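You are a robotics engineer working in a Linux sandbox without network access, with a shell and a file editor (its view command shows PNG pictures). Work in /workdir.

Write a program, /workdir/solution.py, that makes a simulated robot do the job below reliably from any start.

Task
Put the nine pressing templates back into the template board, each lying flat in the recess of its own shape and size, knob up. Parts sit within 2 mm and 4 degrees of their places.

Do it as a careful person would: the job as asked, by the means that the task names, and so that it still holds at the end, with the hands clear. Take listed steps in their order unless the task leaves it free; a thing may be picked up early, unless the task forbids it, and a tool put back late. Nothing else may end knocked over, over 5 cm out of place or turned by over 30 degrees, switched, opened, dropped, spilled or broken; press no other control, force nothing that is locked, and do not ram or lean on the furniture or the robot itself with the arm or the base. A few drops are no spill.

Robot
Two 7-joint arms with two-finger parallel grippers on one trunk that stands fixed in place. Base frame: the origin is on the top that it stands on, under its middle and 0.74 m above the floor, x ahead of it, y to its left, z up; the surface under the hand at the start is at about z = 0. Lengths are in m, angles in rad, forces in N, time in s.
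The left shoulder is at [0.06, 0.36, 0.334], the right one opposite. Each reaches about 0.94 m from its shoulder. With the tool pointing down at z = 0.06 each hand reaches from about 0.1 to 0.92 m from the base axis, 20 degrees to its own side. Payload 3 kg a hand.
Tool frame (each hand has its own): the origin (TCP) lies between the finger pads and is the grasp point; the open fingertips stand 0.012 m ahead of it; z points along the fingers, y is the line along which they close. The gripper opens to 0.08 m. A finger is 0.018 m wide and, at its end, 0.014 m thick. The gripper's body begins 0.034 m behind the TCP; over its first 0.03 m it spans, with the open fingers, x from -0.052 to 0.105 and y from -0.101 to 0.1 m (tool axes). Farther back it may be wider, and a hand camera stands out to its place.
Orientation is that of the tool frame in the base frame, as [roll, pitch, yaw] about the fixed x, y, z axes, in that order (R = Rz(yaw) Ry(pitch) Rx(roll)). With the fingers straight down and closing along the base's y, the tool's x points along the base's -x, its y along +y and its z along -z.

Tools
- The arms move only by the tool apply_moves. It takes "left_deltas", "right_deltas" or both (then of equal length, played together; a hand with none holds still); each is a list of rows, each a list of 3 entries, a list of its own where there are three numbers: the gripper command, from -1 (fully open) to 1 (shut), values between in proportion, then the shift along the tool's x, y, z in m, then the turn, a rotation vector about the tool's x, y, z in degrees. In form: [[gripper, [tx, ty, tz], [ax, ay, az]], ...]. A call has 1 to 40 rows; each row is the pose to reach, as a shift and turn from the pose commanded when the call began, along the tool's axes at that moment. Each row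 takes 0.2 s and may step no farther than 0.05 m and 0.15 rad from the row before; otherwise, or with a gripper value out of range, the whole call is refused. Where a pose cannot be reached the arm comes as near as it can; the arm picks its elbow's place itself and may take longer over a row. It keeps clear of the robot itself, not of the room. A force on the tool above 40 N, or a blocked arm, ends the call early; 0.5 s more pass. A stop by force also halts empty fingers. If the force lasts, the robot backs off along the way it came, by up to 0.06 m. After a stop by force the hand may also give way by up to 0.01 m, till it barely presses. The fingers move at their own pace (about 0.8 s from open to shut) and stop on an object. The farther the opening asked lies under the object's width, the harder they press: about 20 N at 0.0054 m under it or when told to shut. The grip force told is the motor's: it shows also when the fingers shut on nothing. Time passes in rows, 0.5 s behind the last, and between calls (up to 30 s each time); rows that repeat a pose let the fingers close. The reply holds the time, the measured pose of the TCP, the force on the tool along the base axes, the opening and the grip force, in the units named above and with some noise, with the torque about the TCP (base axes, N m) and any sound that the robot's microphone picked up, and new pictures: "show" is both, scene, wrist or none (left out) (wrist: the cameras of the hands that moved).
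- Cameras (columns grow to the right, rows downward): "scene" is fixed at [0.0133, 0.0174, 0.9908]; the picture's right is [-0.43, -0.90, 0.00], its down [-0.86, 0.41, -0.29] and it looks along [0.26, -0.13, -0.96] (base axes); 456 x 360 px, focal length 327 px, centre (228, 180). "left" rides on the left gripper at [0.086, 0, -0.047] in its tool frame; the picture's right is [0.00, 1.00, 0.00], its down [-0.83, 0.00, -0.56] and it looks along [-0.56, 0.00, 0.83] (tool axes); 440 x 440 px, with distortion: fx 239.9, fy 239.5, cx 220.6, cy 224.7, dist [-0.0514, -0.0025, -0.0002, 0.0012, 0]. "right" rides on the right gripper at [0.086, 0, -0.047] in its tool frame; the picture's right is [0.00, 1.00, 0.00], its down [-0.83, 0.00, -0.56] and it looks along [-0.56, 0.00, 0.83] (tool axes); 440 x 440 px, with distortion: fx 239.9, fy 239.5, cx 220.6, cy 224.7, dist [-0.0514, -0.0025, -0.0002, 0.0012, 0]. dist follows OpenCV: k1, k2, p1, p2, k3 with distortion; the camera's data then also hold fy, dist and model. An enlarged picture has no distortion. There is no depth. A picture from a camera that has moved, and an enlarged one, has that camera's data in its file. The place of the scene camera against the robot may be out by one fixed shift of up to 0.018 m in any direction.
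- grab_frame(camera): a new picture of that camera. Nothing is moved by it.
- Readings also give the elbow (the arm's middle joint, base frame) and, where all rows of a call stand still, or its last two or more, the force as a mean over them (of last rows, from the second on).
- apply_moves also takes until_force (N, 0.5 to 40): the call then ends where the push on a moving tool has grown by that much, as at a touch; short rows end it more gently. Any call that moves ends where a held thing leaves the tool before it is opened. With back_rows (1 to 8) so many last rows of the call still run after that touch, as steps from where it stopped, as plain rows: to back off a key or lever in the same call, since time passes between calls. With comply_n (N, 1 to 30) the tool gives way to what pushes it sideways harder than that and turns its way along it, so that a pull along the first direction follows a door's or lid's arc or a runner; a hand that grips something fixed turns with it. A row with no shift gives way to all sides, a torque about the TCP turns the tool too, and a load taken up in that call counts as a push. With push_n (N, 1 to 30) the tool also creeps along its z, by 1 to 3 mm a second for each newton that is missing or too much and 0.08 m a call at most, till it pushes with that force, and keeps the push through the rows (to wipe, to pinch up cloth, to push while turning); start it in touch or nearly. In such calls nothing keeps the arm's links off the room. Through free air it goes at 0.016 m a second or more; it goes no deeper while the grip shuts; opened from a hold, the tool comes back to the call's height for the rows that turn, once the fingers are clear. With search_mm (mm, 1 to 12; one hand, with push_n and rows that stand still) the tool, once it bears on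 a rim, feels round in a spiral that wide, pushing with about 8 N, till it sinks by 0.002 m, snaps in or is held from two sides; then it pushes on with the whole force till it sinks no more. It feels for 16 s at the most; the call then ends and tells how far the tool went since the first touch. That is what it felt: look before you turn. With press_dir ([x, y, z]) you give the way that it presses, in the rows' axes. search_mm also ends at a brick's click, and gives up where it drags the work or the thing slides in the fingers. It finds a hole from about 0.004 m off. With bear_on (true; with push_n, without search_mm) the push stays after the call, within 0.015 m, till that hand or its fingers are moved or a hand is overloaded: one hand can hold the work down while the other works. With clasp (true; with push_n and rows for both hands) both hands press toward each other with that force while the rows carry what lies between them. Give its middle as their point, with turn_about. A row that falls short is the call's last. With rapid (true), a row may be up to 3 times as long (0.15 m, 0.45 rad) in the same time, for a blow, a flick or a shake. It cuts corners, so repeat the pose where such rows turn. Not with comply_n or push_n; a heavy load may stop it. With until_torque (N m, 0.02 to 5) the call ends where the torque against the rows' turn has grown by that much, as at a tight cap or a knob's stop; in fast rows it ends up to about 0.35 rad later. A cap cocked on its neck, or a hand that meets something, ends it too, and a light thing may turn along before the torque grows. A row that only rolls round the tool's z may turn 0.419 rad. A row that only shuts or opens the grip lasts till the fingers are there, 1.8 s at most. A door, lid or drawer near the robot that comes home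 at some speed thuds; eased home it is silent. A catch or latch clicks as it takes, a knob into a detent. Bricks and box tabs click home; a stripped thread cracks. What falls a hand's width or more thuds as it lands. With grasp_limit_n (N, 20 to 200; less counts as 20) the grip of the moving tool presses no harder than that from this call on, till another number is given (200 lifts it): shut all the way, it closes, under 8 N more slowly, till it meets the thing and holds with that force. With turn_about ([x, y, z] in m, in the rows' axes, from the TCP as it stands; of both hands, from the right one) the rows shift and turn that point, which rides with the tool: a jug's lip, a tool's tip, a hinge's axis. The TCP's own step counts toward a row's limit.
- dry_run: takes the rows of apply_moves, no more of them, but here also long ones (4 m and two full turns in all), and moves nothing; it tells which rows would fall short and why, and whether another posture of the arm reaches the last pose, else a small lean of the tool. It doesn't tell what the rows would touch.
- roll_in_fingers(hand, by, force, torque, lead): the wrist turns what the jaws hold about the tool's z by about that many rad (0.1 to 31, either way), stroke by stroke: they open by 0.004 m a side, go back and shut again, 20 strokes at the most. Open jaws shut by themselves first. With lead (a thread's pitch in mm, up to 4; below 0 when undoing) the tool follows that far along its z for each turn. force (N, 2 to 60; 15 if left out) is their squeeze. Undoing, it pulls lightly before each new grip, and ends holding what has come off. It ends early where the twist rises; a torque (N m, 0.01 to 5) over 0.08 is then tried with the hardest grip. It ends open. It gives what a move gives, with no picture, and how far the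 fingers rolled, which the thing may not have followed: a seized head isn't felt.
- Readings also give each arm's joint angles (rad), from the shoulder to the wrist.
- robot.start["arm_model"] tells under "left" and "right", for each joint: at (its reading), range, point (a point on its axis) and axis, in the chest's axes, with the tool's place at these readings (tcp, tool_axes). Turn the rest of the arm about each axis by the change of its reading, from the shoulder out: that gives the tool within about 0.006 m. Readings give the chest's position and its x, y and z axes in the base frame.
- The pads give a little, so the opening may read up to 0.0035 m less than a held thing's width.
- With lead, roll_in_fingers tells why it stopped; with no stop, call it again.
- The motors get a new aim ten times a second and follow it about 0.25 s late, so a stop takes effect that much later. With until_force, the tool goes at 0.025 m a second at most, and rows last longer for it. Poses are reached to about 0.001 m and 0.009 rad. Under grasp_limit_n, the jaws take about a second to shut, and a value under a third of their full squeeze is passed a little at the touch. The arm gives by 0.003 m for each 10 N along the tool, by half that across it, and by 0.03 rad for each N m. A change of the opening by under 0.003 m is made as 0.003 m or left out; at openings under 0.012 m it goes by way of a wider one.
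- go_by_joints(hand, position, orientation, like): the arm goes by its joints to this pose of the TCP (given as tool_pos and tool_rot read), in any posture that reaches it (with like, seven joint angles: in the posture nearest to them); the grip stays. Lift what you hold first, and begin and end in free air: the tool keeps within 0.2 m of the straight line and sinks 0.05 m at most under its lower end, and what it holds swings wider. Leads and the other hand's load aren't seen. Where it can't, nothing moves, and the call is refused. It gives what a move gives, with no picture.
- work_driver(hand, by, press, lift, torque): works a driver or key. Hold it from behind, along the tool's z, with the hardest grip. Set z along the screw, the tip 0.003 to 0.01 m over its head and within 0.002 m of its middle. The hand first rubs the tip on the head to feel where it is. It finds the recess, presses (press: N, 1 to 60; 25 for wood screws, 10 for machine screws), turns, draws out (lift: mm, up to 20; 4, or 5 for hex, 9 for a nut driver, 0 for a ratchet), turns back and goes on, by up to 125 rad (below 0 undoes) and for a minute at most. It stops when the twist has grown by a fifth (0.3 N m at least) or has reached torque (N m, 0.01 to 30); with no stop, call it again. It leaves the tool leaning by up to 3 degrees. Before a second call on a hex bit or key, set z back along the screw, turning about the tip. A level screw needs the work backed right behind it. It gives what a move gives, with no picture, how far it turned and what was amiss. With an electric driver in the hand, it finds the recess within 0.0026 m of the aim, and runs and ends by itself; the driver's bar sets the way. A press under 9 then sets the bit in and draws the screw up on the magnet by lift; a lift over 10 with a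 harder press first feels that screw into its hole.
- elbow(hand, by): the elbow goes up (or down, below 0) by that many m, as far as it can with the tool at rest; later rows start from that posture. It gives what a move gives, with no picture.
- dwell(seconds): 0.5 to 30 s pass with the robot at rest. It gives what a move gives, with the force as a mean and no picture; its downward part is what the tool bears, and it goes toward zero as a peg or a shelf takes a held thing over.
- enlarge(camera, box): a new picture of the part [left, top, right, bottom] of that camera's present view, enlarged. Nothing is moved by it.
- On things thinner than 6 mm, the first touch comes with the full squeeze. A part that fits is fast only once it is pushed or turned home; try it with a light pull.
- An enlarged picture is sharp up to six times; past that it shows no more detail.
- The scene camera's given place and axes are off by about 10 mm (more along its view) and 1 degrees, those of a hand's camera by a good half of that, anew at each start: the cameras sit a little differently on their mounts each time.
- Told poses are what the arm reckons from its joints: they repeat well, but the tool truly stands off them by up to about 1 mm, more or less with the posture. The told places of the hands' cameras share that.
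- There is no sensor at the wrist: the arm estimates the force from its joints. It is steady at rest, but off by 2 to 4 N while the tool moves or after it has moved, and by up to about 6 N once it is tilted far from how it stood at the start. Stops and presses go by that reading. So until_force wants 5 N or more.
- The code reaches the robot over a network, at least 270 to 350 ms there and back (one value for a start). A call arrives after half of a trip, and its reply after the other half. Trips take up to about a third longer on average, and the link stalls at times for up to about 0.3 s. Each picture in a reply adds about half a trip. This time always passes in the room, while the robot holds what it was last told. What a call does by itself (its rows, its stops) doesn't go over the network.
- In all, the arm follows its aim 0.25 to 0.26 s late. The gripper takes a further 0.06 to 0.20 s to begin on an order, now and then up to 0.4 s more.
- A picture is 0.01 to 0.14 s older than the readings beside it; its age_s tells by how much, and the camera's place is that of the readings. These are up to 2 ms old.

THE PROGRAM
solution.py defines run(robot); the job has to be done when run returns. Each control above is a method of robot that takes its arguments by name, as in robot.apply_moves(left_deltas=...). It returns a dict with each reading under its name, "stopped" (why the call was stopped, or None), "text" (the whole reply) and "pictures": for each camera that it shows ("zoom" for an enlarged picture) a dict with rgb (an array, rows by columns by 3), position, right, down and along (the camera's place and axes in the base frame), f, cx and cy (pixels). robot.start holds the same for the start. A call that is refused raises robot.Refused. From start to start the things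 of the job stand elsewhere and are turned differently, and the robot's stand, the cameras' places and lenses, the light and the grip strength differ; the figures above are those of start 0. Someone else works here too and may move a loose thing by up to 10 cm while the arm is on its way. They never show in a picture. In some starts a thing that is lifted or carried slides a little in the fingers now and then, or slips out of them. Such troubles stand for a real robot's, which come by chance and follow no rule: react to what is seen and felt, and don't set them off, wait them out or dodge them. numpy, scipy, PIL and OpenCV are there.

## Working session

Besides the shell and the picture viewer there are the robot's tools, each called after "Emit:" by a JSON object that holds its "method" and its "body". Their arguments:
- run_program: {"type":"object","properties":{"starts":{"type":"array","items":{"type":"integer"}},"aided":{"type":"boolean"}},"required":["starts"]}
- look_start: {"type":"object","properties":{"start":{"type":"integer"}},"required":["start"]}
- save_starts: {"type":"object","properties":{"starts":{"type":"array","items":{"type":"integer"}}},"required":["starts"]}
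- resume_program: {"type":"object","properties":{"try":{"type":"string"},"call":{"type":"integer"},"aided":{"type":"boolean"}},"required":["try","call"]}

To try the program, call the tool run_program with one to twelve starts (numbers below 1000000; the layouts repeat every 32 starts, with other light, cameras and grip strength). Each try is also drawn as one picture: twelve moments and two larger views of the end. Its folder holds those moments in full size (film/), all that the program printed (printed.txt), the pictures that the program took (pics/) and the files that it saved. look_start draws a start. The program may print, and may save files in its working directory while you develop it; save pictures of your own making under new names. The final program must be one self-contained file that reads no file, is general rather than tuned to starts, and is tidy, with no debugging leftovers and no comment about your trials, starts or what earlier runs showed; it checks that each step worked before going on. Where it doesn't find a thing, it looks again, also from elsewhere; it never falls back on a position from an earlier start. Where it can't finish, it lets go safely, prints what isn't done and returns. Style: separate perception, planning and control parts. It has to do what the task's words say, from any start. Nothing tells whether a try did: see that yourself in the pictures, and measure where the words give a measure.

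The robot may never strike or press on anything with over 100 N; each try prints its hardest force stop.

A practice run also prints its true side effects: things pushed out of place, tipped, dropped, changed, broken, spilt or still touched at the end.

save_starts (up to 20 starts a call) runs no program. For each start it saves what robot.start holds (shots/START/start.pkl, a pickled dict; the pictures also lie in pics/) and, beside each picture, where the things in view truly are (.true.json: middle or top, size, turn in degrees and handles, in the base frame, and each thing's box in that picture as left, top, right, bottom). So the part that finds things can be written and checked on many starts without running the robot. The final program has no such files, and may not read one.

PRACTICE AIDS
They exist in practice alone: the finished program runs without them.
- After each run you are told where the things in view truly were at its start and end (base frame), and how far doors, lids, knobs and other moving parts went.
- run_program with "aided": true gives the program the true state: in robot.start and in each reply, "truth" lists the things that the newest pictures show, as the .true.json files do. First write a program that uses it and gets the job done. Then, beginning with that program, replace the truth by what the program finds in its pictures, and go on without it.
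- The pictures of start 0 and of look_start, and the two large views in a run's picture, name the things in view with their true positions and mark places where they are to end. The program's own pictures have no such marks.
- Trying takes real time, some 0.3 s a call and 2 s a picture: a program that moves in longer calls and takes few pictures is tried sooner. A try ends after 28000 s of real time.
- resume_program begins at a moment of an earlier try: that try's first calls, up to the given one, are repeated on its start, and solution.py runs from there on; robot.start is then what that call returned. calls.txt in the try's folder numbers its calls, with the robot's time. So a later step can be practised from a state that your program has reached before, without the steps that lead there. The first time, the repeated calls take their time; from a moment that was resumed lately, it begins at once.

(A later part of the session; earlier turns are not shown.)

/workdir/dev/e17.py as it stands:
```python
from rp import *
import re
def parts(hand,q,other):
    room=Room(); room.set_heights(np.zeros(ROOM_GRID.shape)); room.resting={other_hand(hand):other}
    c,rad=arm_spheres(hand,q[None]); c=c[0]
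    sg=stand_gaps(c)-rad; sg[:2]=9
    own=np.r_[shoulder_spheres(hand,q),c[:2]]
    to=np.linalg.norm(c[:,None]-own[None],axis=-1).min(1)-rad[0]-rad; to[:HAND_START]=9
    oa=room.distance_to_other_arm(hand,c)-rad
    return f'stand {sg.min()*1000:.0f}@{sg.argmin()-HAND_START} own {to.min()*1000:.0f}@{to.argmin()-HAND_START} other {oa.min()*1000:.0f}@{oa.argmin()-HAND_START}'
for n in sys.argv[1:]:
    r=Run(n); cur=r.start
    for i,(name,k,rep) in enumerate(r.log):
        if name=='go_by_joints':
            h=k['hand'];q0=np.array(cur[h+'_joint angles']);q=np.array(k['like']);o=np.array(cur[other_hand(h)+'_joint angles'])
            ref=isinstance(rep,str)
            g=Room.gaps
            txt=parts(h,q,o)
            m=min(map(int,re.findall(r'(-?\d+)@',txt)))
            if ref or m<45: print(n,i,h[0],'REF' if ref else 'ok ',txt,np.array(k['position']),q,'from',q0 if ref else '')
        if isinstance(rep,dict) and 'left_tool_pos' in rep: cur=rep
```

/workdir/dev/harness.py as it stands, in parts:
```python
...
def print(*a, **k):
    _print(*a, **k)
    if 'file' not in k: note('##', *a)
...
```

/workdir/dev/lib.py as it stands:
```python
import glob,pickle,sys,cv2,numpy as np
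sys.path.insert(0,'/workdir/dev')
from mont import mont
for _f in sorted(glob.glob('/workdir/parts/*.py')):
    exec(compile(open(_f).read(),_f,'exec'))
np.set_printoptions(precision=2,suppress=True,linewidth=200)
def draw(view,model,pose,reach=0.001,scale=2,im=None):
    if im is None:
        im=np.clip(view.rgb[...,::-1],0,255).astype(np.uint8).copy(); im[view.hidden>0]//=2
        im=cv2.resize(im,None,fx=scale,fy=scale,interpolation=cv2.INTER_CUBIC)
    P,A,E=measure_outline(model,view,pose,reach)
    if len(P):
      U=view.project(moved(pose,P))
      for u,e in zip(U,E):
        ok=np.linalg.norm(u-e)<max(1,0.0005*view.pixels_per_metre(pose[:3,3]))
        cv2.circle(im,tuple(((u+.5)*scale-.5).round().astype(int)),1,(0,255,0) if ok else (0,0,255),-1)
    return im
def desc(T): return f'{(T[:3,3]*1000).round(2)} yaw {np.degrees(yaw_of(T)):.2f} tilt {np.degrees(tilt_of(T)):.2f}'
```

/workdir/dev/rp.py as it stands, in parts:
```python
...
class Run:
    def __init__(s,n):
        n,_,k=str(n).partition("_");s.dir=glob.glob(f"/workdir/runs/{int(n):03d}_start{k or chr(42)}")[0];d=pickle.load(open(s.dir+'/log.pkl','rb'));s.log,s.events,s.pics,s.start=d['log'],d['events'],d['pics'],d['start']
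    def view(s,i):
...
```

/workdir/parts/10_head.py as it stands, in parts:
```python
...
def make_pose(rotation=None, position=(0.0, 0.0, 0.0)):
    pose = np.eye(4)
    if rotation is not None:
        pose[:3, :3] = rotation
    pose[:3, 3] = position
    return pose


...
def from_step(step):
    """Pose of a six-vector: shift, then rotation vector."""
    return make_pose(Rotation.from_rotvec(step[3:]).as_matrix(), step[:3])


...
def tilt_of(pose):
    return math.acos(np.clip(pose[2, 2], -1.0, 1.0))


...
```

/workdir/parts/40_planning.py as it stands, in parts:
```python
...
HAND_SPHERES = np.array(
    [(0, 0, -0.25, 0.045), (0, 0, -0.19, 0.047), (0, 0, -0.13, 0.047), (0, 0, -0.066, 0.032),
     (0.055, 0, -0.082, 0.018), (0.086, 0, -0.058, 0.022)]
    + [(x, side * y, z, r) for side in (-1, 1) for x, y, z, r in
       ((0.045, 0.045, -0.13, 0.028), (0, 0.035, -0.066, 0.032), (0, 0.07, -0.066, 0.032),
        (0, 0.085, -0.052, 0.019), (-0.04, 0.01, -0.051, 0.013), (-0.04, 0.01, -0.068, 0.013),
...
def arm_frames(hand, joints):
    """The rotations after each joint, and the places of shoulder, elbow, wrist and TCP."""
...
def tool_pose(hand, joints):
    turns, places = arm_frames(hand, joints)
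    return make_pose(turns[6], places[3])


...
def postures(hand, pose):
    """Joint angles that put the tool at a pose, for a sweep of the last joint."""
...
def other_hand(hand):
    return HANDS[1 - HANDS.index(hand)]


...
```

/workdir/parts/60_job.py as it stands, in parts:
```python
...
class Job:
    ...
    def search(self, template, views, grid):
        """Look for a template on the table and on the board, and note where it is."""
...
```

```bash
cd /workdir/dev && cat > e18.py <<'EOF'
from rp import *
import os
rows=[];fk=[]
for d in sorted(glob.glob('../runs/01[2-9]_start*')+glob.glob('../runs/0[2-9]?_start*')):
    if not os.path.exists(d+'/log.pkl'): continue
    n=os.path.basename(d).replace('_start','_'); r=Run(n); cur=r.start
    for i,(name,k,rep) in enumerate(r.log):
        if name=='go_by_joints' and 'like' in k:
            h=k['hand'];q0=np.array(cur[h+'_joint angles']);q=np.array(k['like']);ref=isinstance(rep,str)
            got=q*np.nan if ref else np.array(rep[h+'_joint angles'])
            rows.append((n,i,h,ref,q0,q,got,np.array(k['position'])))
            if not ref: fk.append(np.linalg.norm(tool_pose(h,got)[:3,3]-rep[h+'_tool_pos']))
        if isinstance(rep,dict) and 'left_tool_pos' in rep: cur=rep
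pickle.dump(rows,open('gbj.pkl','wb'))
print(len(rows),sum(r[3] for r in rows),'fk err',np.percentile(fk,(50,90,100))*1000)
R=[r for r in rows if r[2]=='right' and abs(r[5][5])<0.25 or r[3] and r[2]=='right']
for n,i,h,ref,q0,q,got,p in sorted(R,key=lambda r:r[5][5]):
    T=tool_pose(h,q)
    print(f'{n:7s}',i,'REF' if ref else '   ',q,f'z{p[2]:.2f} tilt{np.pi-tilt_of(T):.2f}','d',q-q0, '' if ref else f'{abs(got-q).max():.2f}')
EOF
python3 e18.py | cut -c1-160
```

```text
606 51 fk err [0.53 0.96 1.58]
015_6   454 REF [ 1.13  0.27 -1.28  2.54 -1.98 -0.5  -2.35] z0.16 tilt0.35 d [ 0.49  0.09 -0.75 -0.12 -1.   -0.4   0.56] 
015_6   457 REF [-1.21  0.24  1.19  2.56  2.21 -0.48 -1.8 ] z0.14 tilt0.24 d [-0.82  0.12  0.71 -0.12  1.29 -0.34  0.48] 
012_0   160 REF [-0.14  0.32  0.81  2.49  2.62 -0.48 -2.37] z0.10 tilt0.00 d [ 0.48  0.15 -0.36 -0.11  1.28 -0.71 -1.25] 
014_24  151 REF [ 1.32  0.41 -1.76  2.97 -2.1  -0.48 -3.37] z0.10 tilt0.00 d [ 0.05  0.41 -0.56  0.11 -0.75 -0.59 -1.21] 
014_24  118 REF [-1.38 -0.37  1.58  2.85 -2.2  -0.47  1.93] z0.10 tilt0.00 d [-0.72 -0.11  0.96  0.03  0.25 -0.06  1.45] 
014_24  64 REF [ 1.33 -0.24 -1.36  2.92  2.42 -0.36 -2.85] z0.10 tilt0.00 d [ 0.65 -0.1  -0.83 -0.01  0.13 -0.06 -0.3 ] 
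014_24  59     [-1.52  0.26  1.95  2.98  1.78 -0.24 -1.8 ] z0.10 tilt0.20 d [-0.89  0.28  0.88  0.07  0.74 -0.4  -0.12] 0.03
014_24  125     [-1.87  0.39  1.94  2.98  1.92 -0.24  0.63] z0.10 tilt0.25 d [-0.81  0.5   0.18  0.04  0.29 -0.44  0.84] 0.02
015_6   293     [ 0.5   0.14 -0.75  2.77 -1.31 -0.23 -1.5 ] z0.11 tilt0.35 d [ 0.01 -0.03 -0.01 -0.01 -1.45 -0.25  1.28] 0.03
014_24  92     [-0.94 -0.27  0.68  2.93 -1.79 -0.23  0.85] z0.15 tilt0.37 d [-1.01 -0.03  0.78 -0.   -0.46 -0.17  0.08] 0.06
014_24  142     [ 1.05  0.36 -1.27  2.63 -1.63 -0.23 -0.39] z0.11 tilt0.38 d [ 0.43  0.01 -0.34  0.11  0.88  0.26  0.44] 0.01
014_24  62     [-0.01 -0.03  0.32  2.93  2.2  -0.23 -2.3 ] z0.10 tilt0.21 d [ 0.77 -0.1  -0.95 -0.03  0.18 -0.08 -0.34] 0.53
014_24  22     [ 0.63  0.09 -0.15  2.78  0.34 -0.23  1.62] z0.15 tilt0.49 d [-0.36  0.05  0.19 -0.08 -1.53 -0.08 -0.28] 0.11
015_6   276 REF [-0.27  0.1  -0.17  2.74  1.07 -0.22 -2.93] z0.14 tilt0.46 d [ 0.54  0.04 -0.45  0.03 -1.43  0.25  0.54] 
014_24  180 REF [-1.06 -0.27  1.29  2.88 -2.51 -0.22 -3.05] z0.10 tilt0.20 d [-0.98  0.21  0.97  0.04 -0.39 -0.37 -0.01] 
014_24  53     [ 0.27  0.23  0.28  2.62  1.43 -0.2   0.8 ] z0.10 tilt0.35 d [ 0.76 -0.28 -0.84  0.16 -1.17  0.31 -1.21] 0.02
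014_24  90 REF [ 1.31  0.2  -1.21  2.92 -1.3  -0.2  -1.48] z0.08 tilt0.20 d [ 0.3   0.42 -0.43 -0.03 -0.53 -0.3  -2.08] 
014_24  112     [ 1.04  0.08 -1.42  2.8  -2.58 -0.19 -2.66] z0.10 tilt0.17 d [ 0.91 -0.02 -1.02  0.05 -0.34 -0.24 -0.49] 0.34
015_6   315     [-0.74  0.07  0.58  2.38 -2.04 -0.18 -0.8 ] z0.23 tilt0.66 d [-0.85  0.15  0.7   0.22  0.78  0.31 -0.73] 0.18
014_24  134     [ 0.16  0.11  0.29  2.72  1.25 -0.17 -0.42] z0.13 tilt0.39 d [ 0.83 -0.25 -0.92  0.07 -1.11  0.32 -1.18] 0.04
014_24  132     [ 0.16  0.11  0.29  2.72  1.23 -0.16  1.14] z0.13 tilt0.39 d [-0.83  0.26  0.91 -0.07  1.1  -0.33 -0.36] 0.02
014_24  61     [-0.68  0.08  1.16  2.94  2.08 -0.16 -2.03] z0.08 tilt0.11 d [ 0.68 -0.1  -0.85 -0.    0.08 -0.06 -0.24] 0.11
014_24  105     [-1.29  0.16  1.49  2.82  0.15 -0.16  1.01] z0.16 tilt0.49 d [-0.15 -0.08  0.18  0.15 -1.16  0.15 -0.39] 0.27
014_24  119     [-0.66 -0.26  0.81  2.87 -1.38 -0.15 -0.61] z0.17 tilt0.48 d [-0.   -0.    0.2   0.05  1.08  0.26 -1.08] 0.00
015_0   313     [ 0.62  0.31  0.43  2.68 -0.02 -0.15 -0.37] z0.09 tilt0.36 d [ 0.08  0.16 -0.25  0.08 -0.23 -0.53  1.13] 0.05
015_6   456     [-0.39  0.13  0.49  2.68  0.93 -0.15 -2.28] z0.14 tilt0.44 d [-0.9   0.12  0.78 -0.12  1.27 -0.33  0.49] 0.01
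014_24  85     [ 0.68 -0.08 -0.76  2.87  2.65 -0.15 -2.57] z0.10 tilt0.20 d [-0.17  0.32  0.24  0.03  0.48  0.21 -0.  ] 0.25
014_24  169     [ 0.08  0.22  0.15  2.68 -1.96 -0.15 -1.28] z0.08 tilt0.25 d [-0.75 -0.01  0.79  0.13  0.83  0.28  1.12] 0.04
014_24  7     [ 0.72  0.09 -0.5   2.88 -1.1  -0.14  0.26] z0.09 tilt0.26 d [ 0.59  0.21 -0.8  -0.06 -0.75 -0.37  0.49] 0.06
014_24  40     [ 0.41  0.04 -0.07  2.71 -1.48 -0.14 -0.3 ] z0.15 tilt0.42 d [-0.7  -0.2   0.71  0.13  1.23  0.29  0.57] 0.05
015_6   279     [-0.08  0.14 -0.27  2.74  0.84 -0.14 -2.95] z0.13 tilt0.39 d [ 0.61  0.05 -0.47  0.04 -0.6   0.16  0.1 ] 0.04
014_24  21     [ 1.25  0.04 -0.61  2.86  1.9  -0.13  1.88] z0.10 tilt0.25 d [ 0.91  0.17 -0.92 -0.06  0.77 -0.26  0.04] 0.26
015_6   176 REF [ 1.    0.22 -0.75  2.67 -1.46 -0.12  0.33] z0.10 tilt0.33 d [-0.54 -0.17  0.36  0.02  0.83  0.34 -0.15] 
014_24  162     [-0.21 -0.04  0.69  2.79  1.69 -0.12  1.23] z0.14 tilt0.39 d [-0.51 -0.26  0.85  0.2  -0.83  0.26 -0.83] 0.21
015_6   453     [ 0.6   0.18 -0.5   2.65 -1.05 -0.11 -2.86] z0.12 tilt0.38 d [ 0.52  0.08 -0.77 -0.11 -0.94 -0.39  0.51] 0.06
015_6   177 REF [ 0.59  0.2  -0.34  2.67 -1.27 -0.1   0.35] z0.10 tilt0.32 d [-0.95 -0.19  0.77  0.03  1.02  0.36 -0.13] 
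015_6   278 REF [-0.53  0.11  0.06  2.72  0.29 -0.1  -2.52] z0.14 tilt0.42 d [ 0.16  0.02 -0.14  0.02 -1.15  0.19  0.53] 
014_24  60     [-1.36  0.19  2.    2.95  1.97 -0.1  -1.76] z0.09 tilt0.24 d [ 0.17 -0.05  0.03 -0.03  0.16  0.13  0.06] 0.04
014_24  10     [ 0.96  0.18 -0.43  2.7  -1.6  -0.08 -0.11] z0.09 tilt0.28 d [-0.67 -0.15  0.75  0.11  0.98  0.19 -0.24] 0.04
015_6   458 REF [-0.39 -0.11  0.38  2.56  0.12 -0.07 -2.23] z0.32 tilt0.76 d [-0.   -0.24 -0.1  -0.12 -0.8   0.07  0.05] 
014_24  91     [ 0.03 -0.25 -0.05  2.94 -1.28 -0.07  0.73] z0.18 tilt0.47 d [-0.97 -0.03  0.73 -0.01 -0.51 -0.17  0.12] 0.05
014_24  18     [-0.42  0.04  1.12  2.75  1.39 -0.07  0.56] z0.14 tilt0.39 d [-0.17 -0.35  0.13  0.24 -1.06  0.45  1.27] 0.04
015_6   180 REF [-0.27  0.17  0.41  2.55 -1.48 -0.06  0.45] z0.15 tilt0.46 d [-0.92 -0.    0.7   0.14  0.9   0.41 -0.04] 
015_6   261     [-0.24  0.01  0.01  2.74  1.37 -0.04 -2.23] z0.14 tilt0.40 d [-0.4   0.17  0.15  0.03  1.41 -0.39 -1.06] 0.17
014_24  38     [ 0.91  0.   -0.99  2.77 -1.74 -0.04  0.48] z0.13 tilt0.37 d [ 0.18  0.24  0.24 -0.2  -0.99 -0.38 -1.33] 0.07
015_6   211 REF [-0.42  0.01 -0.46  2.73 -1.31 -0.04  0.48] z0.15 tilt0.41 d [ 0.14 -0.26  0.45  0.08  1.23  0.35  0.77] 
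015_6   181 REF [ 0.76  0.05 -0.47  2.45 -1.56 -0.04  0.21] z0.23 tilt0.65 d [ 0.11 -0.12 -0.18  0.05  0.82  0.43 -0.28] 
012_0   341     [ 0.84  0.28 -0.11  2.3  -0.15 -0.03 -2.95] z0.21 tilt0.60 d [ 0.78 -0.66 -0.95  0.63  0.77 -0.98  0.42] 0.07
015_6   212     [ 0.12  0.41 -1.17  2.62 -1.58 -0.03 -0.1 ] z0.09 tilt0.49 d [ 0.69  0.14 -0.25 -0.03  0.96  0.36  0.2 ] 0.02
015_6   210 REF [-0.27  0.01 -0.56  2.69 -1.44 -0.03  0.49] z0.16 tilt0.45 d [ 0.29 -0.27  0.35  0.04  1.1   0.36  0.78] 
015_6   311 REF [ 1.49  0.15 -1.68  2.75 -1.46 -0.02 -1.22] z0.13 tilt0.43 d [ 0.48  0.13 -0.54  0.02  1.39  0.36 -1.12] 
014_24  83     [ 0.86 -0.34 -1.12  2.91  0.68 -0.   -2.02] z0.16 tilt0.48 d [ 0.   -0.06  0.11 -0.07  1.48 -0.36 -0.55] 0.07
014_24  106 REF [-1.42  0.08  1.65  2.96 -0.99  0.    0.6 ] z0.10 tilt0.20 d [-0.15 -0.1   0.12  0.16 -1.41  0.17 -0.19] 
014_24  81     [ 0.97 -0.07 -1.12  2.85 -1.82  0.01 -0.05] z0.12 tilt0.33 d [-0.09 -0.22 -0.14  0.13  0.98  0.36 -1.4 ] 0.04
014_24  16     [-0.68  0.31  1.17  2.67  1.03  0.01 -1.3 ] z0.11 tilt0.45 d [ 0.46  0.06 -0.21 -0.17  1.45 -0.52  0.55] 0.06
015_6   182     [-0.38  0.34  0.59  2.53 -1.86  0.01  0.39] z0.09 tilt0.37 d [-1.03  0.17  0.88  0.13  0.52  0.48 -0.11] 0.01
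015_6   280     [ 0.52  0.19 -0.74  2.78  0.24  0.02 -2.85] z0.10 tilt0.24 d [ 0.63  0.05 -0.48  0.03 -0.56  0.16  0.06] 0.08
014_24  25     [-0.77  0.28  1.02  2.81 -1.85  0.02  0.54] z0.09 tilt0.28 d [-0.71  0.1   0.81  0.18  0.86  0.41 -0.49] 0.02
015_6   309 REF [ 0.4  -0.09 -0.65  2.72 -1.56  0.02 -1.28] z0.17 tilt0.49 d [-0.61 -0.11  0.48 -0.01  1.28  0.4  -1.18] 
014_24  143     [ 1.48  0.37 -1.61  2.74 -0.75  0.03  0.06] z0.16 tilt0.55 d [ 0.43  0.02 -0.34  0.11  0.89  0.26  0.43] 0.03
014_24  140     [ 0.29  0.14 -0.36  2.72 -1.75  0.04 -1.08] z0.08 tilt0.31 d [ 0.34  0.21 -0.58 -0.19 -0.77 -0.53  0.26] 0.04
014_24  167     [ 0.15 -0.17  0.12  2.7  -1.39  0.04 -2.5 ] z0.23 tilt0.61 d [ 0.62  0.38 -0.67 -0.15 -1.35 -0.47  0.07] 0.03
014_24  100     [-1.38 -0.21  1.41  2.79  2.02  0.05 -0.88] z0.14 tilt0.44 d [-0.04  0.39 -0.05 -0.19  0.79 -0.58  2.46] 0.04
014_24  111     [ 0.13  0.1  -0.39  2.74 -2.26  0.05 -2.14] z0.08 tilt0.35 d [ 0.89 -0.02 -1.    0.05 -0.33 -0.24 -0.51] 0.02
014_24  79     [ 1.08 -0.1  -0.96  2.74 -1.96  0.05  0.46] z0.15 tilt0.48 d [-0.05  0.24  0.02 -0.02 -0.85 -0.4   0.9 ] 0.07
014_24  32     [-0.72 -0.06  0.88  2.81  1.48  0.05 -2.33] z0.14 tilt0.37 d [-0.47  0.29  0.51 -0.03  1.05 -0.43 -0.14] 0.10
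014_24  46     [ 1.36  0.03 -1.02  2.85 -1.22  0.05 -1.  ] z0.10 tilt0.27 d [ 0.51  0.55 -0.5  -0.1  -0.74 -0.53 -2.45] 0.25
014_24  95     [-0.5  -0.6   0.12  2.79 -1.69  0.07  1.12] z0.35 tilt0.96 d [ 0.74 -0.01 -0.8   0.08  0.34  0.4  -0.04] 0.03
015_6   313 REF [ 0.24 -0.11 -0.53  2.75 -1.47  0.07 -1.34] z0.17 tilt0.48 d [-0.77 -0.13  0.6   0.02  1.37  0.45 -1.24] 
015_6   163     [ 0.74 -0.11 -0.63  2.75 -0.8   0.07 -0.04] z0.19 tilt0.42 d [ 0.8  -0.07 -0.52 -0.13 -0.78 -0.23 -0.11] 0.06
014_24  65     [ 0.03 -0.17  0.18  2.88  1.5   0.08 -1.87] z0.15 tilt0.42 d [-0.65 -0.03  0.71 -0.05 -0.79  0.37  0.68] 0.01
014_24  89     [ 0.99 -0.22 -0.76  2.96 -0.74  0.1   0.59] z0.15 tilt0.29 d [ 0.13 -0.09 -0.11 -0.03 -0.44 -0.17 -0.74] 0.02
014_24  120     [-0.66 -0.26  1.01  2.93 -0.3   0.1  -1.69] z0.15 tilt0.36 d [ 0.   -0.    0.2   0.05  1.08  0.26 -1.08] 0.06
014_24  54     [ 1.03 -0.05 -0.56  2.78  0.27  0.1  -0.41] z0.16 tilt0.31 d [ 0.74 -0.28 -0.83  0.16 -1.18  0.31 -1.2 ] 0.02
014_24  11     [ 0.29  0.03  0.32  2.81 -0.62  0.11 -0.35] z0.12 tilt0.22 d [-0.63 -0.14  0.71  0.11  0.96  0.17 -0.22] 0.09
015_6   310 REF [ 0.26 -0.15 -0.58  2.7  -1.53  0.12 -1.39] z0.20 tilt0.56 d [-0.75 -0.17  0.56 -0.02  1.31  0.49 -1.29] 
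015_6   312 REF [ 0.93 -0.26 -1.11  2.71 -1.96  0.12 -0.82] z0.20 tilt0.60 d [-0.08 -0.28  0.03 -0.02  0.89  0.49 -0.72] 
014_24  86     [ 0.64 -0.21 -0.59  2.94  1.19  0.12 -0.71] z0.13 tilt0.40 d [-0.07 -0.11  0.12  0.04 -1.28  0.27  1.61] 0.06
014_24  20     [ 0.33 -0.13  0.32  2.92  1.11  0.13  1.86] z0.13 tilt0.29 d [ 0.92  0.17 -0.93 -0.06  0.79 -0.26  0.02] 0.02
014_24  126     [-0.86 -0.27  1.76  2.9   0.96  0.13  0.03] z0.10 tilt0.20 d [ 0.99 -0.67 -0.16 -0.08 -0.94  0.38 -0.62] 0.03
015_6   316     [-1.52  0.22  1.21  2.59 -1.29  0.13 -1.49] z0.17 tilt0.44 d [-0.94  0.16  0.81  0.2   0.67  0.32 -0.61] 0.04
014_24  170     [-0.67  0.21  0.93  2.81 -1.13  0.13 -0.17] z0.08 tilt0.16 d [-0.71 -0.01  0.75  0.12  0.82  0.27  1.13] 0.04
014_24  114 REF [ 1.32 -0.29 -1.54  2.83 -1.86  0.14 -0.41] z0.13 tilt0.38 d [ 0.49 -0.4  -0.14  0.01  0.91  0.47  2.27] 
014_24  163     [-0.72 -0.3   1.54  2.99  0.85  0.14  0.4 ] z0.10 tilt0.20 d [-0.73 -0.26  1.06  0.19 -0.81  0.27 -0.86] 0.04
014_24  148     [ 1.36  0.12 -1.19  2.63 -0.89  0.14 -1.38] z0.16 tilt0.43 d [ 0.19  0.32 -0.43  0.26 -1.21 -0.65 -1.8 ] 0.02
014_24  160     [0.01 0.07 0.5  2.66 1.74 0.14 1.85] z0.12 tilt0.48 d [ 0.33  0.14 -0.7  -0.07  0.82 -0.52  0.17] 0.08
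014_24  41     [-0.29 -0.16  0.63  2.84 -0.26  0.15  0.26] z0.17 tilt0.32 d [-0.75 -0.21  0.76  0.14  1.26  0.29  0.54] 0.02
014_24  58     [-0.67 -0.02  1.11  2.91  1.03  0.15 -1.67] z0.09 tilt0.20 d [-0.85  0.28  0.84  0.07  0.73 -0.39 -0.12] 0.05
014_24  135     [ 0.99 -0.14 -0.63  2.8   0.14  0.15 -1.6 ] z0.18 tilt0.32 d [ 0.85 -0.25 -0.93  0.07 -1.07  0.32 -1.21] 0.02
014_24  179     [-0.06 -0.48  0.31  2.85 -2.13  0.16 -3.03] z0.25 tilt0.88 d [-0.94  0.18  0.93  0.04 -0.4  -0.33 -0.02] 0.02
014_24  72 REF [ 0.94 -0.06 -1.05  2.89 -1.5   0.16 -1.45] z0.10 tilt0.29 d [ 0.55  0.46 -0.48 -0.06 -0.67 -0.66  0.5 ] 
014_24  131     [ 1.01 -0.15 -0.63  2.79  0.11  0.17  1.5 ] z0.18 tilt0.32 d [-0.85  0.26  0.92 -0.07  1.11 -0.33 -0.36] 0.02
014_24  124     [-1.12 -0.09  1.8   2.94  1.6   0.18 -0.21] z0.07 tilt0.20 d [-0.75  0.47  0.13  0.04  0.32 -0.41  0.83] 0.05
015_6   178 REF [ 1.25  0.04 -1.07  2.66 -1.    0.18  0.18] z0.15 tilt0.41 d [-0.29 -0.34  0.04  0.02  1.29  0.64 -0.3 ] 
015_6   455     [ 0.42  0.01 -0.22  2.8  -0.35  0.18 -2.76] z0.12 tilt0.17 d [-0.21 -0.17  0.31  0.14  0.63  0.29  0.15] 0.08
015_6   198     [-1.54  0.44  0.63  2.36 -1.89  0.19  0.47] z0.10 tilt0.47 d [ 0.23 -0.35 -0.63 -0.05 -0.69 -0.57 -0.71] 0.04
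014_24  34     [-0.74 -0.12  0.89  2.85  0.9   0.19 -0.63] z0.14 tilt0.25 d [ 0.47 -0.37 -0.55  0.05 -1.53  0.59  1.73] 0.01
015_6   112     [-1.01 -0.03 -0.1   2.97 -0.02  0.2  -3.37] z0.09 tilt0.00 d [-0.26 -0.07  0.01  0.12 -0.04 -0.05 -0.09] 0.14
014_24  78 REF [ 1.94 -0.37 -1.73  2.89 -1.18  0.21  0.1 ] z0.10 tilt0.20 d [ 0.82 -0.03 -0.75  0.13 -0.07 -0.24  0.54] 
012_0   299     [-0.01 -0.03 -0.12  2.96 -0.02  0.21  1.1 ] z0.09 tilt0.00 d [-0.32  0.02 -0.56  0.15  0.09 -0.24  1.84] 0.20
014_24  6     [ 0.13 -0.12  0.3   2.94 -0.35  0.22 -0.23] z0.12 tilt0.16 d [ 0.6   0.21 -0.8  -0.06 -0.75 -0.36  0.49] 0.01
015_0   98     [-0.03 -0.03 -0.1   2.96 -0.02  0.22  1.63] z0.09 tilt0.00 d [-0.01 -0.03 -0.27  0.08 -0.01 -0.05  2.44] 0.20
014_24  127     [-0.17 -0.31  0.92  2.89  0.44  0.22  0.51] z0.17 tilt0.28 d [ 0.68 -0.04 -0.83 -0.01 -0.49  0.1   0.46] 0.01
012_0   159     [-0.66  0.19  1.21  2.6   1.34  0.22 -1.12] z0.14 tilt0.57 d [ 0.32 -0.3  -0.26 -0.13  1.12 -0.47 -0.91] 0.03
014_24  13     [-0.3  -0.06  1.09  2.81  0.25  0.24 -0.69] z0.13 tilt0.13 d [ 0.04  0.04  0.07 -0.12 -0.07 -0.04 -0.12] 0.05
015_6   98     [-0.73  0.03 -0.13  2.86  0.02  0.24 -3.27] z0.09 tilt0.00 d [-0.52  0.02  0.29  0.01 -0.   -0.03 -2.49] 0.29
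015_6   107     [-0.76  0.04 -0.09  2.86  0.01  0.25 -3.27] z0.09 tilt0.00 d [-0.02  0.    0.02 -0.    0.02  0.   -0.02] 0.02
014_24  115 REF [ 1.11 -0.45 -1.5   2.89 -2.12  0.35 -2.09] z0.12 tilt0.47 d [ 0.27 -0.57 -0.09  0.07  0.65  0.68  0.59] 
014_24  68 REF [-1.58  0.34  1.76  2.95 -0.92  0.42 -0.05] z0.10 tilt0.00 d [-0.55  0.28  0.5   0.06 -0.84 -0.01  0.59] 
014_24  26 REF [-1.48  0.37  1.84  2.99 -0.99  0.44  0.05] z0.10 tilt0.00 d [-0.73  0.1   0.83  0.18  0.86  0.42 -0.49] 
014_24  75 REF [-1.56  0.58  1.59  2.95 -0.93  0.52 -1.3 ] z0.10 tilt0.20 d [-0.96  0.82  0.98  0.42  0.   -0.36  0.25] 
014_24  37 REF [ 1.32 -0.54 -1.4   2.94 -1.06  0.6   0.89] z0.11 tilt0.03 d [ 0.59 -0.3  -0.17 -0.02 -0.31  0.26 -0.92] 
014_24  139 REF [-1.02  0.09  1.15  2.93 -0.98  0.61 -0.62] z0.06 tilt0.45 d [-0.97  0.15  0.92  0.02 -0.    0.05  0.72] 
014_24  45 REF [ 1.83 -0.64 -1.52  2.93 -1.25  0.68  1.78] z0.10 tilt0.00 d [ 0.98 -0.11 -1.   -0.02 -0.77  0.09  0.33] 
014_24  97 REF [ 0.93 -0.66 -1.44  2.97 -0.92  0.82  0.95] z0.10 tilt0.25 d [ 0.7  -0.03 -0.77  0.09  0.39  0.37 -0.08] 
014_24  15 REF [-1.98  0.54  1.68  2.88 -1.04  0.82 -3.02] z0.10 tilt0.20 d [-0.83  0.29  0.3   0.04 -0.62  0.29 -1.18] 
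012_0   163 REF [ 1.75 -0.88 -1.59  2.88 -1.38  0.9   1.08] z0.10 tilt0.00 d [ 0.83 -0.36 -0.96  0.09 -0.95  0.24  0.77] 
014_24  108 REF [-1.43  0.99  1.56  2.96 -1.46  1.   -1.15] z0.10 tilt0.00 d [-0.08  0.41  0.02  0.08 -0.93  0.59 -0.98] 
014_24  71 REF [ 1.07 -0.8  -1.45  2.99 -1.18  1.   -2.62] z0.10 tilt0.20 d [ 0.68 -0.28 -0.89  0.03 -0.35  0.19 -0.67] 
012_0   157 REF [-1.39  1.05  1.53  2.88 -1.46  1.06  1.1 ] z0.10 tilt0.00 d [-0.09  0.27 -0.2   0.02 -0.56 -0.09  0.4 ] 
014_24  147 REF [ 0.61 -0.96 -0.01  1.77 -0.28  1.1  -0.42] z0.92 tilt1.25 d [-0.56 -0.76  0.75 -0.6  -0.61  0.3  -0.84] 
014_24  29 REF [ 1.08 -1.24 -1.58  2.91 -1.51  1.44 -3.2 ] z0.10 tilt0.20 d [ 0.61 -0.5  -0.86  0.03  0.12  0.48 -1.25] 
```

```bash
cd /workdir/dev && cat > e19.py <<'EOF'
from rp import *
rows=pickle.load(open('gbj.pkl','rb'))
def jac(h,q):
    T=tool_pose(h,q);J=np.zeros((6,7))
    for k in range(7):
        d=q.copy();d[k]+=1e-5;U=tool_pose(h,d)
        J[:3,k]=(U[:3,3]-T[:3,3])/1e-5;J[3:,k]=Rotation.from_matrix(U[:3,:3]@T[:3,:3].T).as_rotvec()/1e-5*0.3
    return J
out=[]
for n,i,h,ref,q0,q,got,p in rows:
    s=np.linalg.svd(jac(h,q),compute_uv=False)[-1]
    P=arm_frames(h,np.linspace(q0,q,30))[1][3]
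    dip=min(P[0,2],P[-1,2])-P[:,2].min()
    d=P[-1]-P[0];t=np.clip((P-P[0])@d/max(d@d,1e-9),0,1);dev=np.linalg.norm(P-P[0]-t[:,None]*d,axis=1).max()
    smin=min(np.linalg.svd(jac(h,x),compute_uv=False)[-1] for x in np.linspace(q0,q,12))
    out.append((s,ref,n,i,h,q,dip,dev,smin,q0))
out.sort(key=lambda o:o[0])
S=np.array([o[0] for o in out]);Rf=np.array([o[1] for o in out])
for a,b in zip([0,.005,.01,.015,.02,.03,.04,.06,.08],[.005,.01,.015,.02,.03,.04,.06,.08,1]):
    m=(S>=a)&(S<b);print(a,b,m.sum(),Rf[m].sum())
for s,ref,n,i,h,q,dip,dev,smin,q0 in out:
    if ref and h=='right' and q[3]<2.8: print(n,i,f's{s:.3f} smin{smin:.3f} dip{dip:.3f} dev{dev:.3f}',q,q0)
print('ok max dip/dev',max(o[6] for o in out if not o[1]),max(o[7] for o in out if not o[1]))
EOF
python3 e19.py | cut -c1-200; grep -n -i "go_by_joints" ../runs/015_start6/calls.txt | sed -n 60,64p | cut -c1-400
```

```text
0 0.005 3 0
0.005 0.01 10 2
0.01 0.015 16 2
0.015 0.02 15 7
0.02 0.03 26 2
0.03 0.04 34 8
0.04 0.06 72 8
0.06 0.08 80 6
0.08 1 350 16
015_6 176 s0.009 smin0.001 dip0.005 dev0.026 [ 1.    0.22 -0.75  2.67 -1.46 -0.12  0.33] [ 1.54  0.39 -1.11  2.64 -2.29 -0.47  0.48]
015_6 276 s0.009 smin0.009 dip0.000 dev0.044 [-0.27  0.1  -0.17  2.74  1.07 -0.22 -2.93] [-0.81  0.06  0.28  2.71  2.49 -0.47 -3.48]
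015_6 177 s0.012 smin0.002 dip0.012 dev0.035 [ 0.59  0.2  -0.34  2.67 -1.27 -0.1   0.35] [ 1.54  0.39 -1.11  2.64 -2.29 -0.47  0.48]
015_6 311 s0.015 smin0.012 dip0.005 dev0.040 [ 1.49  0.15 -1.68  2.75 -1.46 -0.02 -1.22] [ 1.01  0.02 -1.13  2.73 -2.84 -0.38 -0.1 ]
015_6 278 s0.016 smin0.009 dip0.000 dev0.024 [-0.53  0.11  0.06  2.72  0.29 -0.1  -2.52] [-0.69  0.09  0.2   2.7   1.44 -0.29 -3.05]
015_6 180 s0.016 smin0.004 dip0.000 dev0.026 [-0.27  0.17  0.41  2.55 -1.48 -0.06  0.45] [ 0.65  0.17 -0.29  2.4  -2.38 -0.46  0.5 ]
015_6 211 s0.018 smin0.003 dip0.000 dev0.025 [-0.42  0.01 -0.46  2.73 -1.31 -0.04  0.48] [-0.56  0.27 -0.92  2.65 -2.54 -0.39 -0.29]
015_6 458 s0.019 smin0.006 dip0.000 dev0.013 [-0.39 -0.11  0.38  2.56  0.12 -0.07 -2.23] [-0.39  0.13  0.48  2.68  0.92 -0.15 -2.28]
015_6 210 s0.019 smin0.004 dip0.000 dev0.030 [-0.27  0.01 -0.56  2.69 -1.44 -0.03  0.49] [-0.56  0.27 -0.92  2.65 -2.54 -0.39 -0.29]
015_6 181 s0.020 smin0.003 dip0.000 dev0.024 [ 0.76  0.05 -0.47  2.45 -1.56 -0.04  0.21] [ 0.65  0.17 -0.29  2.4  -2.38 -0.46  0.5 ]
015_6 309 s0.025 smin0.004 dip0.000 dev0.043 [ 0.4  -0.09 -0.65  2.72 -1.56  0.02 -1.28] [ 1.01  0.02 -1.13  2.73 -2.84 -0.38 -0.1 ]
015_6 313 s0.030 smin0.004 dip0.000 dev0.051 [ 0.24 -0.11 -0.53  2.75 -1.47  0.07 -1.34] [ 1.01  0.02 -1.13  2.73 -2.84 -0.38 -0.1 ]
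015_6 312 s0.033 smin0.014 dip0.000 dev0.031 [ 0.93 -0.26 -1.11  2.71 -1.96  0.12 -0.82] [ 1.01  0.02 -1.13  2.73 -2.84 -0.38 -0.1 ]
015_6 310 s0.036 smin0.007 dip0.000 dev0.055 [ 0.26 -0.15 -0.58  2.7  -1.53  0.12 -1.39] [ 1.01  0.02 -1.13  2.73 -2.84 -0.38 -0.1 ]
015_6 178 s0.045 smin0.007 dip0.000 dev0.060 [ 1.25  0.04 -1.07  2.66 -1.    0.18  0.18] [ 1.54  0.39 -1.11  2.64 -2.29 -0.47  0.48]
015_6 454 s0.049 smin0.009 dip0.000 dev0.009 [ 1.13  0.27 -1.28  2.54 -1.98 -0.5  -2.35] [ 0.63  0.18 -0.52  2.66 -0.99 -0.1  -2.91]
015_6 457 s0.049 smin0.009 dip0.002 dev0.038 [-1.21  0.24  1.19  2.56  2.21 -0.48 -1.8 ] [-0.39  0.13  0.48  2.68  0.92 -0.15 -2.28]
012_0 160 s0.070 smin0.017 dip0.001 dev0.036 [-0.14  0.32  0.81  2.49  2.62 -0.48 -2.37] [-0.62  0.17  1.17  2.6   1.35  0.23 -1.12]
014_24 147 s0.123 smin0.103 dip0.000 dev0.116 [ 0.61 -0.96 -0.01  1.77 -0.28  1.1  -0.42] [ 1.17 -0.2  -0.76  2.38  0.33  0.8   0.42]
ok max dip/dev 0.046028902147980666 0.21646569301888127
305:305 565.4 s go_by_joints
316:316 583.4 s go_by_joints
317:317 585.4 s go_by_joints
318:318 587.8 s go_by_joints
319:319 590.6 s go_by_joints
```

```bash
cd /workdir/dev && cat >> e19.py <<'EOF'
print()
O=[o for o in out if o[4]=='right' and o[5][3]<2.85]
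for a,b in zip([0,.005,.01,.02,.03,.05],[.005,.01,.02,.03,.05,1]):
    print(a,b,[ (sum(1 for o in O if a<=o[8]<b and c<=o[0]<d),sum(o[1] for o in O if a<=o[8]<b and c<=o[0]<d)) for c,d in ((0,.02),(.02,.04),(.04,.07),(.07,1))])
for s,ref,n,i,h,q,dip,dev,smin,q0 in O:
    if not ref and smin<0.012: print(n,i,f's{s:.3f} smin{smin:.3f}',q,q0)
EOF
python3 e19.py | sed -n '/^$/,$p' | cut -c1-200
```

```text
0 0.005 [(14, 5), (9, 3), (8, 0), (1, 0)]
0.005 0.01 [(8, 3), (2, 2), (6, 3), (1, 0)]
0.01 0.02 [(10, 1), (11, 1), (6, 1), (3, 0)]
0.02 0.03 [(0, 0), (13, 0), (5, 0), (4, 0)]
0.03 0.05 [(0, 0), (8, 0), (17, 0), (9, 0)]
0.05 1 [(0, 0), (0, 0), (20, 0), (197, 1)]
014_24 53 s0.004 smin0.004 [ 0.27  0.23  0.28  2.62  1.43 -0.2   0.8 ] [-0.49  0.51  1.11  2.46  2.6  -0.51  2.01]
014_24 134 s0.005 smin0.004 [ 0.16  0.11  0.29  2.72  1.25 -0.17 -0.42] [-0.67  0.36  1.2   2.65  2.35 -0.49  0.76]
014_24 132 s0.005 smin0.005 [ 0.16  0.11  0.29  2.72  1.23 -0.16  1.14] [ 0.99 -0.15 -0.61  2.79  0.12  0.17  1.5 ]
014_24 40 s0.005 smin0.002 [ 0.41  0.04 -0.07  2.71 -1.48 -0.14 -0.3 ] [ 1.11  0.25 -0.78  2.57 -2.71 -0.43 -0.87]
015_6 315 s0.005 smin0.004 [-0.74  0.07  0.58  2.38 -2.04 -0.18 -0.8 ] [ 0.11 -0.08 -0.12  2.15 -2.82 -0.49 -0.07]
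014_24 162 s0.006 smin0.000 [-0.21 -0.04  0.69  2.79  1.69 -0.12  1.23] [ 0.3   0.21 -0.15  2.59  2.52 -0.38  2.06]
015_6 293 s0.008 smin0.008 [ 0.5   0.14 -0.75  2.77 -1.31 -0.23 -1.5 ] [ 0.5   0.18 -0.74  2.78  0.14  0.02 -2.78]
014_24 142 s0.008 smin0.008 [ 1.05  0.36 -1.27  2.63 -1.63 -0.23 -0.39] [ 0.62  0.34 -0.94  2.53 -2.52 -0.49 -0.83]
014_24 169 s0.010 smin0.010 [ 0.08  0.22  0.15  2.68 -1.96 -0.15 -1.28] [ 0.83  0.24 -0.64  2.55 -2.79 -0.42 -2.4 ]
015_6 456 s0.011 smin0.011 [-0.39  0.13  0.49  2.68  0.93 -0.15 -2.28] [ 0.5   0.01 -0.3   2.8  -0.35  0.18 -2.77]
015_6 279 s0.011 smin0.008 [-0.08  0.14 -0.27  2.74  0.84 -0.14 -2.95] [-0.69  0.09  0.2   2.7   1.44 -0.29 -3.05]
014_24 10 s0.012 smin0.009 [ 0.96  0.18 -0.43  2.7  -1.6  -0.08 -0.11] [ 1.63  0.32 -1.18  2.59 -2.57 -0.27  0.13]
012_0 140 s0.013 smin0.011 [-0.33 -0.01  1.45  2.64 -0.56  0.95 -1.6 ] [-0.73  0.45  1.7   2.63 -0.95  1.02 -2.06]
014_24 81 s0.015 smin0.001 [ 0.97 -0.07 -1.12  2.85 -1.82  0.01 -0.05] [ 1.07  0.14 -0.98  2.72 -2.8  -0.36  1.34]
014_24 112 s0.015 smin0.010 [ 1.04  0.08 -1.42  2.8  -2.58 -0.19 -2.66] [ 0.13  0.09 -0.39  2.75 -2.24  0.05 -2.17]
014_24 18 s0.017 smin0.004 [-0.42  0.04  1.12  2.75  1.39 -0.07  0.56] [-0.25  0.39  1.    2.51  2.44 -0.52 -0.71]
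014_24 22 s0.020 smin0.001 [ 0.63  0.09 -0.15  2.78  0.34 -0.23  1.62] [ 0.99  0.04 -0.34  2.86  1.87 -0.14  1.9 ]
014_24 54 s0.026 smin0.003 [ 1.03 -0.05 -0.56  2.78  0.27  0.1  -0.41] [ 0.28  0.23  0.27  2.62  1.45 -0.2   0.79]
014_24 170 s0.028 smin0.011 [-0.67  0.21  0.93  2.81 -1.13  0.13 -0.17] [ 0.04  0.22  0.18  2.69 -1.95 -0.14 -1.3 ]
015_6 280 s0.030 smin0.012 [ 0.52  0.19 -0.74  2.78  0.24  0.02 -2.85] [-0.1   0.14 -0.26  2.74  0.8  -0.14 -2.91]
015_6 316 s0.032 smin0.003 [-1.52  0.22  1.21  2.59 -1.29  0.13 -1.49] [-0.58  0.06  0.4   2.39 -1.96 -0.19 -0.89]
014_24 101 s0.035 smin0.012 [-1.42  0.17  1.37  2.6   2.8  -0.53  1.58] [-1.38 -0.22  1.42  2.79  1.99  0.05 -0.84]
014_24 41 s0.037 smin0.004 [-0.29 -0.16  0.63  2.84 -0.26  0.15  0.26] [ 0.46  0.05 -0.13  2.7  -1.51 -0.15 -0.28]
014_24 80 s0.037 smin0.003 [ 1.03  0.14 -0.94  2.72 -2.81 -0.35  1.35] [ 1.15 -0.12 -1.03  2.75 -1.96  0.06  0.45]
014_24 33 s0.038 smin0.004 [-1.17  0.23  1.37  2.78  2.51 -0.38 -2.45] [-0.62 -0.06  0.78  2.81  1.47  0.04 -2.32]
014_24 135 s0.038 smin0.005 [ 0.99 -0.14 -0.63  2.8   0.14  0.15 -1.6 ] [ 0.14  0.11  0.3   2.73  1.21 -0.17 -0.39]
014_24 8 s0.044 smin0.007 [ 1.32  0.31 -1.3   2.82 -1.85 -0.5   0.75] [ 0.71  0.09 -0.47  2.89 -1.04 -0.14  0.21]
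014_24 84 s0.047 smin0.007 [ 0.86 -0.4  -1.01  2.84  2.16 -0.36 -2.57] [ 0.87 -0.35 -1.14  2.92  0.61 -0.01 -1.98]
014_24 161 s0.047 smin0.011 [ 0.35  0.22 -0.21  2.59  2.55 -0.37  2.03] [-0.07  0.08  0.58  2.66  1.73  0.14  1.86]
014_24 34 s0.050 smin0.004 [-0.74 -0.12  0.89  2.85  0.9   0.19 -0.63] [-1.21  0.25  1.44  2.8   2.43 -0.39 -2.36]
015_6 294 s0.051 smin0.007 [ 0.51  0.11 -0.77  2.77 -2.76 -0.48 -0.22] [ 0.49  0.13 -0.73  2.78 -1.28 -0.22 -1.52]
014_24 39 s0.058 smin0.005 [ 1.09  0.25 -0.75  2.57 -2.73 -0.42 -0.85] [ 0.84  0.   -0.92  2.76 -1.77 -0.04  0.52]
014_24 143 s0.060 smin0.002 [ 1.48  0.37 -1.61  2.74 -0.75  0.03  0.06] [ 1.04  0.35 -1.26  2.63 -1.64 -0.23 -0.38]
014_24 168 s0.060 smin0.001 [ 0.81  0.23 -0.61  2.55 -2.81 -0.42 -2.37] [ 0.15 -0.17  0.12  2.69 -1.41  0.05 -2.47]
015_6 459 s0.063 smin0.011 [ 0.15  0.1   0.2   2.76 -0.08  0.29 -3.4 ] [-0.39  0.13  0.48  2.68  0.92 -0.15 -2.28]
014_24 133 s0.064 smin0.004 [-0.69  0.37  1.22  2.65  2.34 -0.49  0.78] [ 0.14  0.11  0.31  2.72  1.22 -0.17  1.15]
015_6 164 s0.065 smin0.003 [ 1.52  0.39 -1.09  2.63 -2.31 -0.47  0.5 ] [ 0.68 -0.1  -0.56  2.76 -0.78  0.07 -0.06]
014_24 47 s0.065 smin0.002 [ 1.87  0.58 -1.52  2.75 -1.97 -0.48 -3.45] [ 1.11  0.02 -0.78  2.84 -1.28  0.06 -0.96]
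015_6 262 s0.068 smin0.003 [-0.62  0.19  0.14  2.76  2.77 -0.43 -3.3 ] [-0.07  0.01 -0.16  2.74  1.36 -0.04 -2.23]
014_24 141 s0.069 smin0.012 [ 0.63  0.34 -0.94  2.53 -2.52 -0.49 -0.82] [ 0.26  0.14 -0.32  2.72 -1.75  0.04 -1.08]
014_24 17 s0.073 smin0.004 [-0.22  0.37  0.96  2.51  2.48 -0.51 -0.75] [-0.71  0.33  1.19  2.68  0.97  0.   -1.25]
015_24 377 s0.076 smin0.010 [-0.3  -0.14  0.21  2.53  1.36  0.42  0.12] [-0.12  0.3   0.48  2.73  2.76 -0.54  0.21]
015_24 366 s0.089 smin0.010 [ 0.2   0.3  -0.43  2.72 -2.81 -0.53 -0.2 ] [-0.12 -0.13 -0.25  2.52 -1.43  0.42 -0.07]
```

```bash
cd /workdir/dev && cat > e20.py <<'EOF'
from rp import *
import re
from e17 import parts
for n in ('15_24','15_6'):
    r=Run(n); cur=r.start
    for i,(name,k,rep) in enumerate(r.log):
        if name=='dry_run':
            h='left' if 'left_deltas' in k else 'right'
            T0=make_pose(Rotation.from_euler('xyz',cur[h+'_tool_rot']).as_matrix(),cur[h+'_tool_pos']);q0=np.array(cur[h+'_joint angles']);o=np.array(cur[other_hand(h)+'_joint angles'])
            rows=[T0]+[T0@from_step(np.r_[x[1],np.radians(x[2])]) for x in k[h+'_deltas']]
            m=re.search(r'row (\d): .*?short by ([\d.]+) m',rep['text'])
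            T=rows[-1]
            if m:
                j=int(m[1]);d=rows[j-1][:3,3]-rows[j][:3,3];T=make_pose(None,d/np.linalg.norm(d)*float(m[2]))@rows[j]
            P=postures(h,T);q=P[np.abs(P-q0).max(1).argmin()]
            txt=parts(h,q,o)
            if m or min(map(int,re.findall(r'(-?\d+)@',txt)))<60: print(n,i,h[0],'SHORT' if m else 'ok   ',txt,T[:3,3]*1000,'z',T[:3,2],'x',T[:3,0],o[:2])
        if isinstance(rep,dict) and 'left_tool_pos' in rep: cur=rep
print(HAND_SPHERES.tolist())
EOF
python3 e20.py | cut -c1-700
```

```text
15_24 187 l ok    stand 57@16 own 419@0 other 69@0 [ 228.9  -214.85   21.34] z [ 0.  0. -1.] x [ 0.21 -0.98 -0.  ] [-0.48 -0.56]
15_24 243 l ok    stand 41@17 own 353@0 other 72@0 [ 150.31 -203.2    21.02] z [ 0.07 -0.24 -0.97] x [ 0.26 -0.93  0.25] [-0.48 -0.56]
15_24 285 l SHORT stand 29@10 own 493@0 other 48@-4 [ 196.8  -354.36   28.27] z [-0.35 -0.06 -0.94] x [ 0.92  0.16 -0.35] [-0.36 -0.58]
15_24 291 l SHORT stand 27@18 own 498@8 other 53@-4 [ 196.35 -356.82   27.24] z [-0.35  0.06 -0.94] x [ 0.92 -0.17 -0.35] [-0.36 -0.58]
15_24 300 r ok    stand 3@10 own 274@16 other 208@-1 [92.77 -3.02 19.81] z [-0.47 -0.07 -0.88] x [ 0.87  0.13 -0.48] [-0.36 -0.58]
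15_24 356 l SHORT stand 28@18 own 505@8 other 33@-4 [ 197.92 -358.61   32.82] z [-0.33  0.12 -0.94] x [ 0.88 -0.33 -0.35] [-0.36 -0.57]
15_24 361 l SHORT stand 30@16 own 424@0 other 68@14 [ 205.47 -329.41   73.31] z [-0.24 -0.41 -0.88] x [-0.44 -0.76  0.48] [-0.36 -0.57]
15_24 369 r SHORT stand 29@18 own 123@0 other 541@-12 [ 198.31 -358.45   34.85] z [-0.33  0.12 -0.94] x [ 0.88 -0.33 -0.35] [-0.48 -0.57]
15_24 376 r SHORT stand 29@10 own 121@0 other 447@-4 [ 198.63 -350.92   36.79] z [-0.31 -0.17 -0.94] x [ 0.81  0.46 -0.35] [-0.48 -0.57]
15_24 383 l ok    stand 36@10 own 497@0 other 27@-5 [ 194.99 -354.86   19.93] z [-0.47 -0.08 -0.88] x [ 0.87  0.15 -0.48] [-0.48 -0.57]
15_6 265 r ok    stand 31@16 own 117@0 other 560@-13 [ 172.78 -487.27   21.94] z [-0.25 -0.01 -0.97] x [-0.97 -0.04  0.25] [-0.18 -0.59]
15_6 298 r ok    stand 35@18 own 104@0 other 538@-13 [ 211.58 -375.99   22.72] z [-0.2   0.03 -0.98] x [ 0.97 -0.16 -0.2 ] [-0.18 -0.59]
15_6 352 l SHORT stand 30@18 own 434@0 other 38@0 [ 167.23 -256.91   37.19] z [-0.19 -0.05 -0.98] x [ 0.95  0.23 -0.2 ] [-0.53 -0.57]
15_6 357 l SHORT stand 26@8 own 456@0 other 39@-4 [ 178.94 -259.48   81.01] z [-0.25  0.03 -0.97] x [-0.96  0.11  0.25] [-0.53 -0.57]
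15_6 362 l SHORT stand 30@18 own 441@0 other 38@0 [ 167.37 -256.83   39.12] z [-0.19 -0.05 -0.98] x [ 0.95  0.23 -0.2 ] [-0.53 -0.57]
15_6 367 l SHORT stand 26@8 own 453@14 other 45@6 [ 179.31 -259.3    81.91] z [-0.25  0.03 -0.97] x [-0.96  0.11  0.25] [-0.53 -0.57]
15_6 376 l SHORT stand 21@16 own 453@0 other 37@0 [ 166.43 -257.98   33.35] z [-0.2  -0.01 -0.98] x [ 0.98  0.06 -0.2 ] [-0.53 -0.57]
15_6 381 l SHORT stand 30@18 own 422@0 other 40@0 [ 166.3  -255.88   36.02] z [-0.17 -0.11 -0.98] x [ 0.81  0.55 -0.2 ] [-0.53 -0.57]
15_6 397 l SHORT stand 25@8 own 456@14 other 45@0 [ 178.33 -259.21   79.83] z [-0.25  0.03 -0.97] x [-0.96  0.11  0.25] [-0.53 -0.57]
15_6 402 l SHORT stand 30@18 own 430@0 other 40@0 [ 166.21 -255.89   36.19] z [-0.17 -0.11 -0.98] x [ 0.81  0.55 -0.2 ] [-0.53 -0.57]
15_6 419 l SHORT stand 30@18 own 420@0 other 40@0 [ 166.53 -255.49   39.04] z [-0.17 -0.11 -0.98] x [ 0.81  0.55 -0.2 ] [-0.53 -0.57]
15_6 423 l ok    stand 32@8 own 365@0 other 71@0 [ 163.43 -254.14   20.34] z [-0.04 -0.35 -0.94] x [ 0.1   0.93 -0.35] [-0.53 -0.57]
[[0.0, 0.0, -0.25, 0.045], [0.0, 0.0, -0.19, 0.047], [0.0, 0.0, -0.13, 0.047], [0.0, 0.0, -0.066, 0.032], [0.055, 0.0, -0.082, 0.018], [0.086, 0.0, -0.058, 0.022], [0.045, -0.045, -0.13, 0.028], [0.0, -0.035, -0.066, 0.032], [0.0, -0.07, -0.066, 0.032], [0.0, -0.085, -0.052, 0.019], [-0.04, -0.01, -0.051, 0.013], [-0.04, -0.01, -0.068, 0.013], [0.0, -0.034, -0.02, 0.016], [0.0, -0.026, 0.002, 0.01], [0.045, 0.045, -0.13, 0.028], [0.0, 0.035, -0.066, 0.032], [0.0, 0.07, -0.066, 0.032], [0.0, 0.085, -0.052, 0.019], [-0.04, 0.01, -0.051, 0.013], [-0.04, 0.01, -0.068, 0.013], [0.0, 0.034, -0.02, 0.016], [0.0, 0.026, 0.002, 0.01]]
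```

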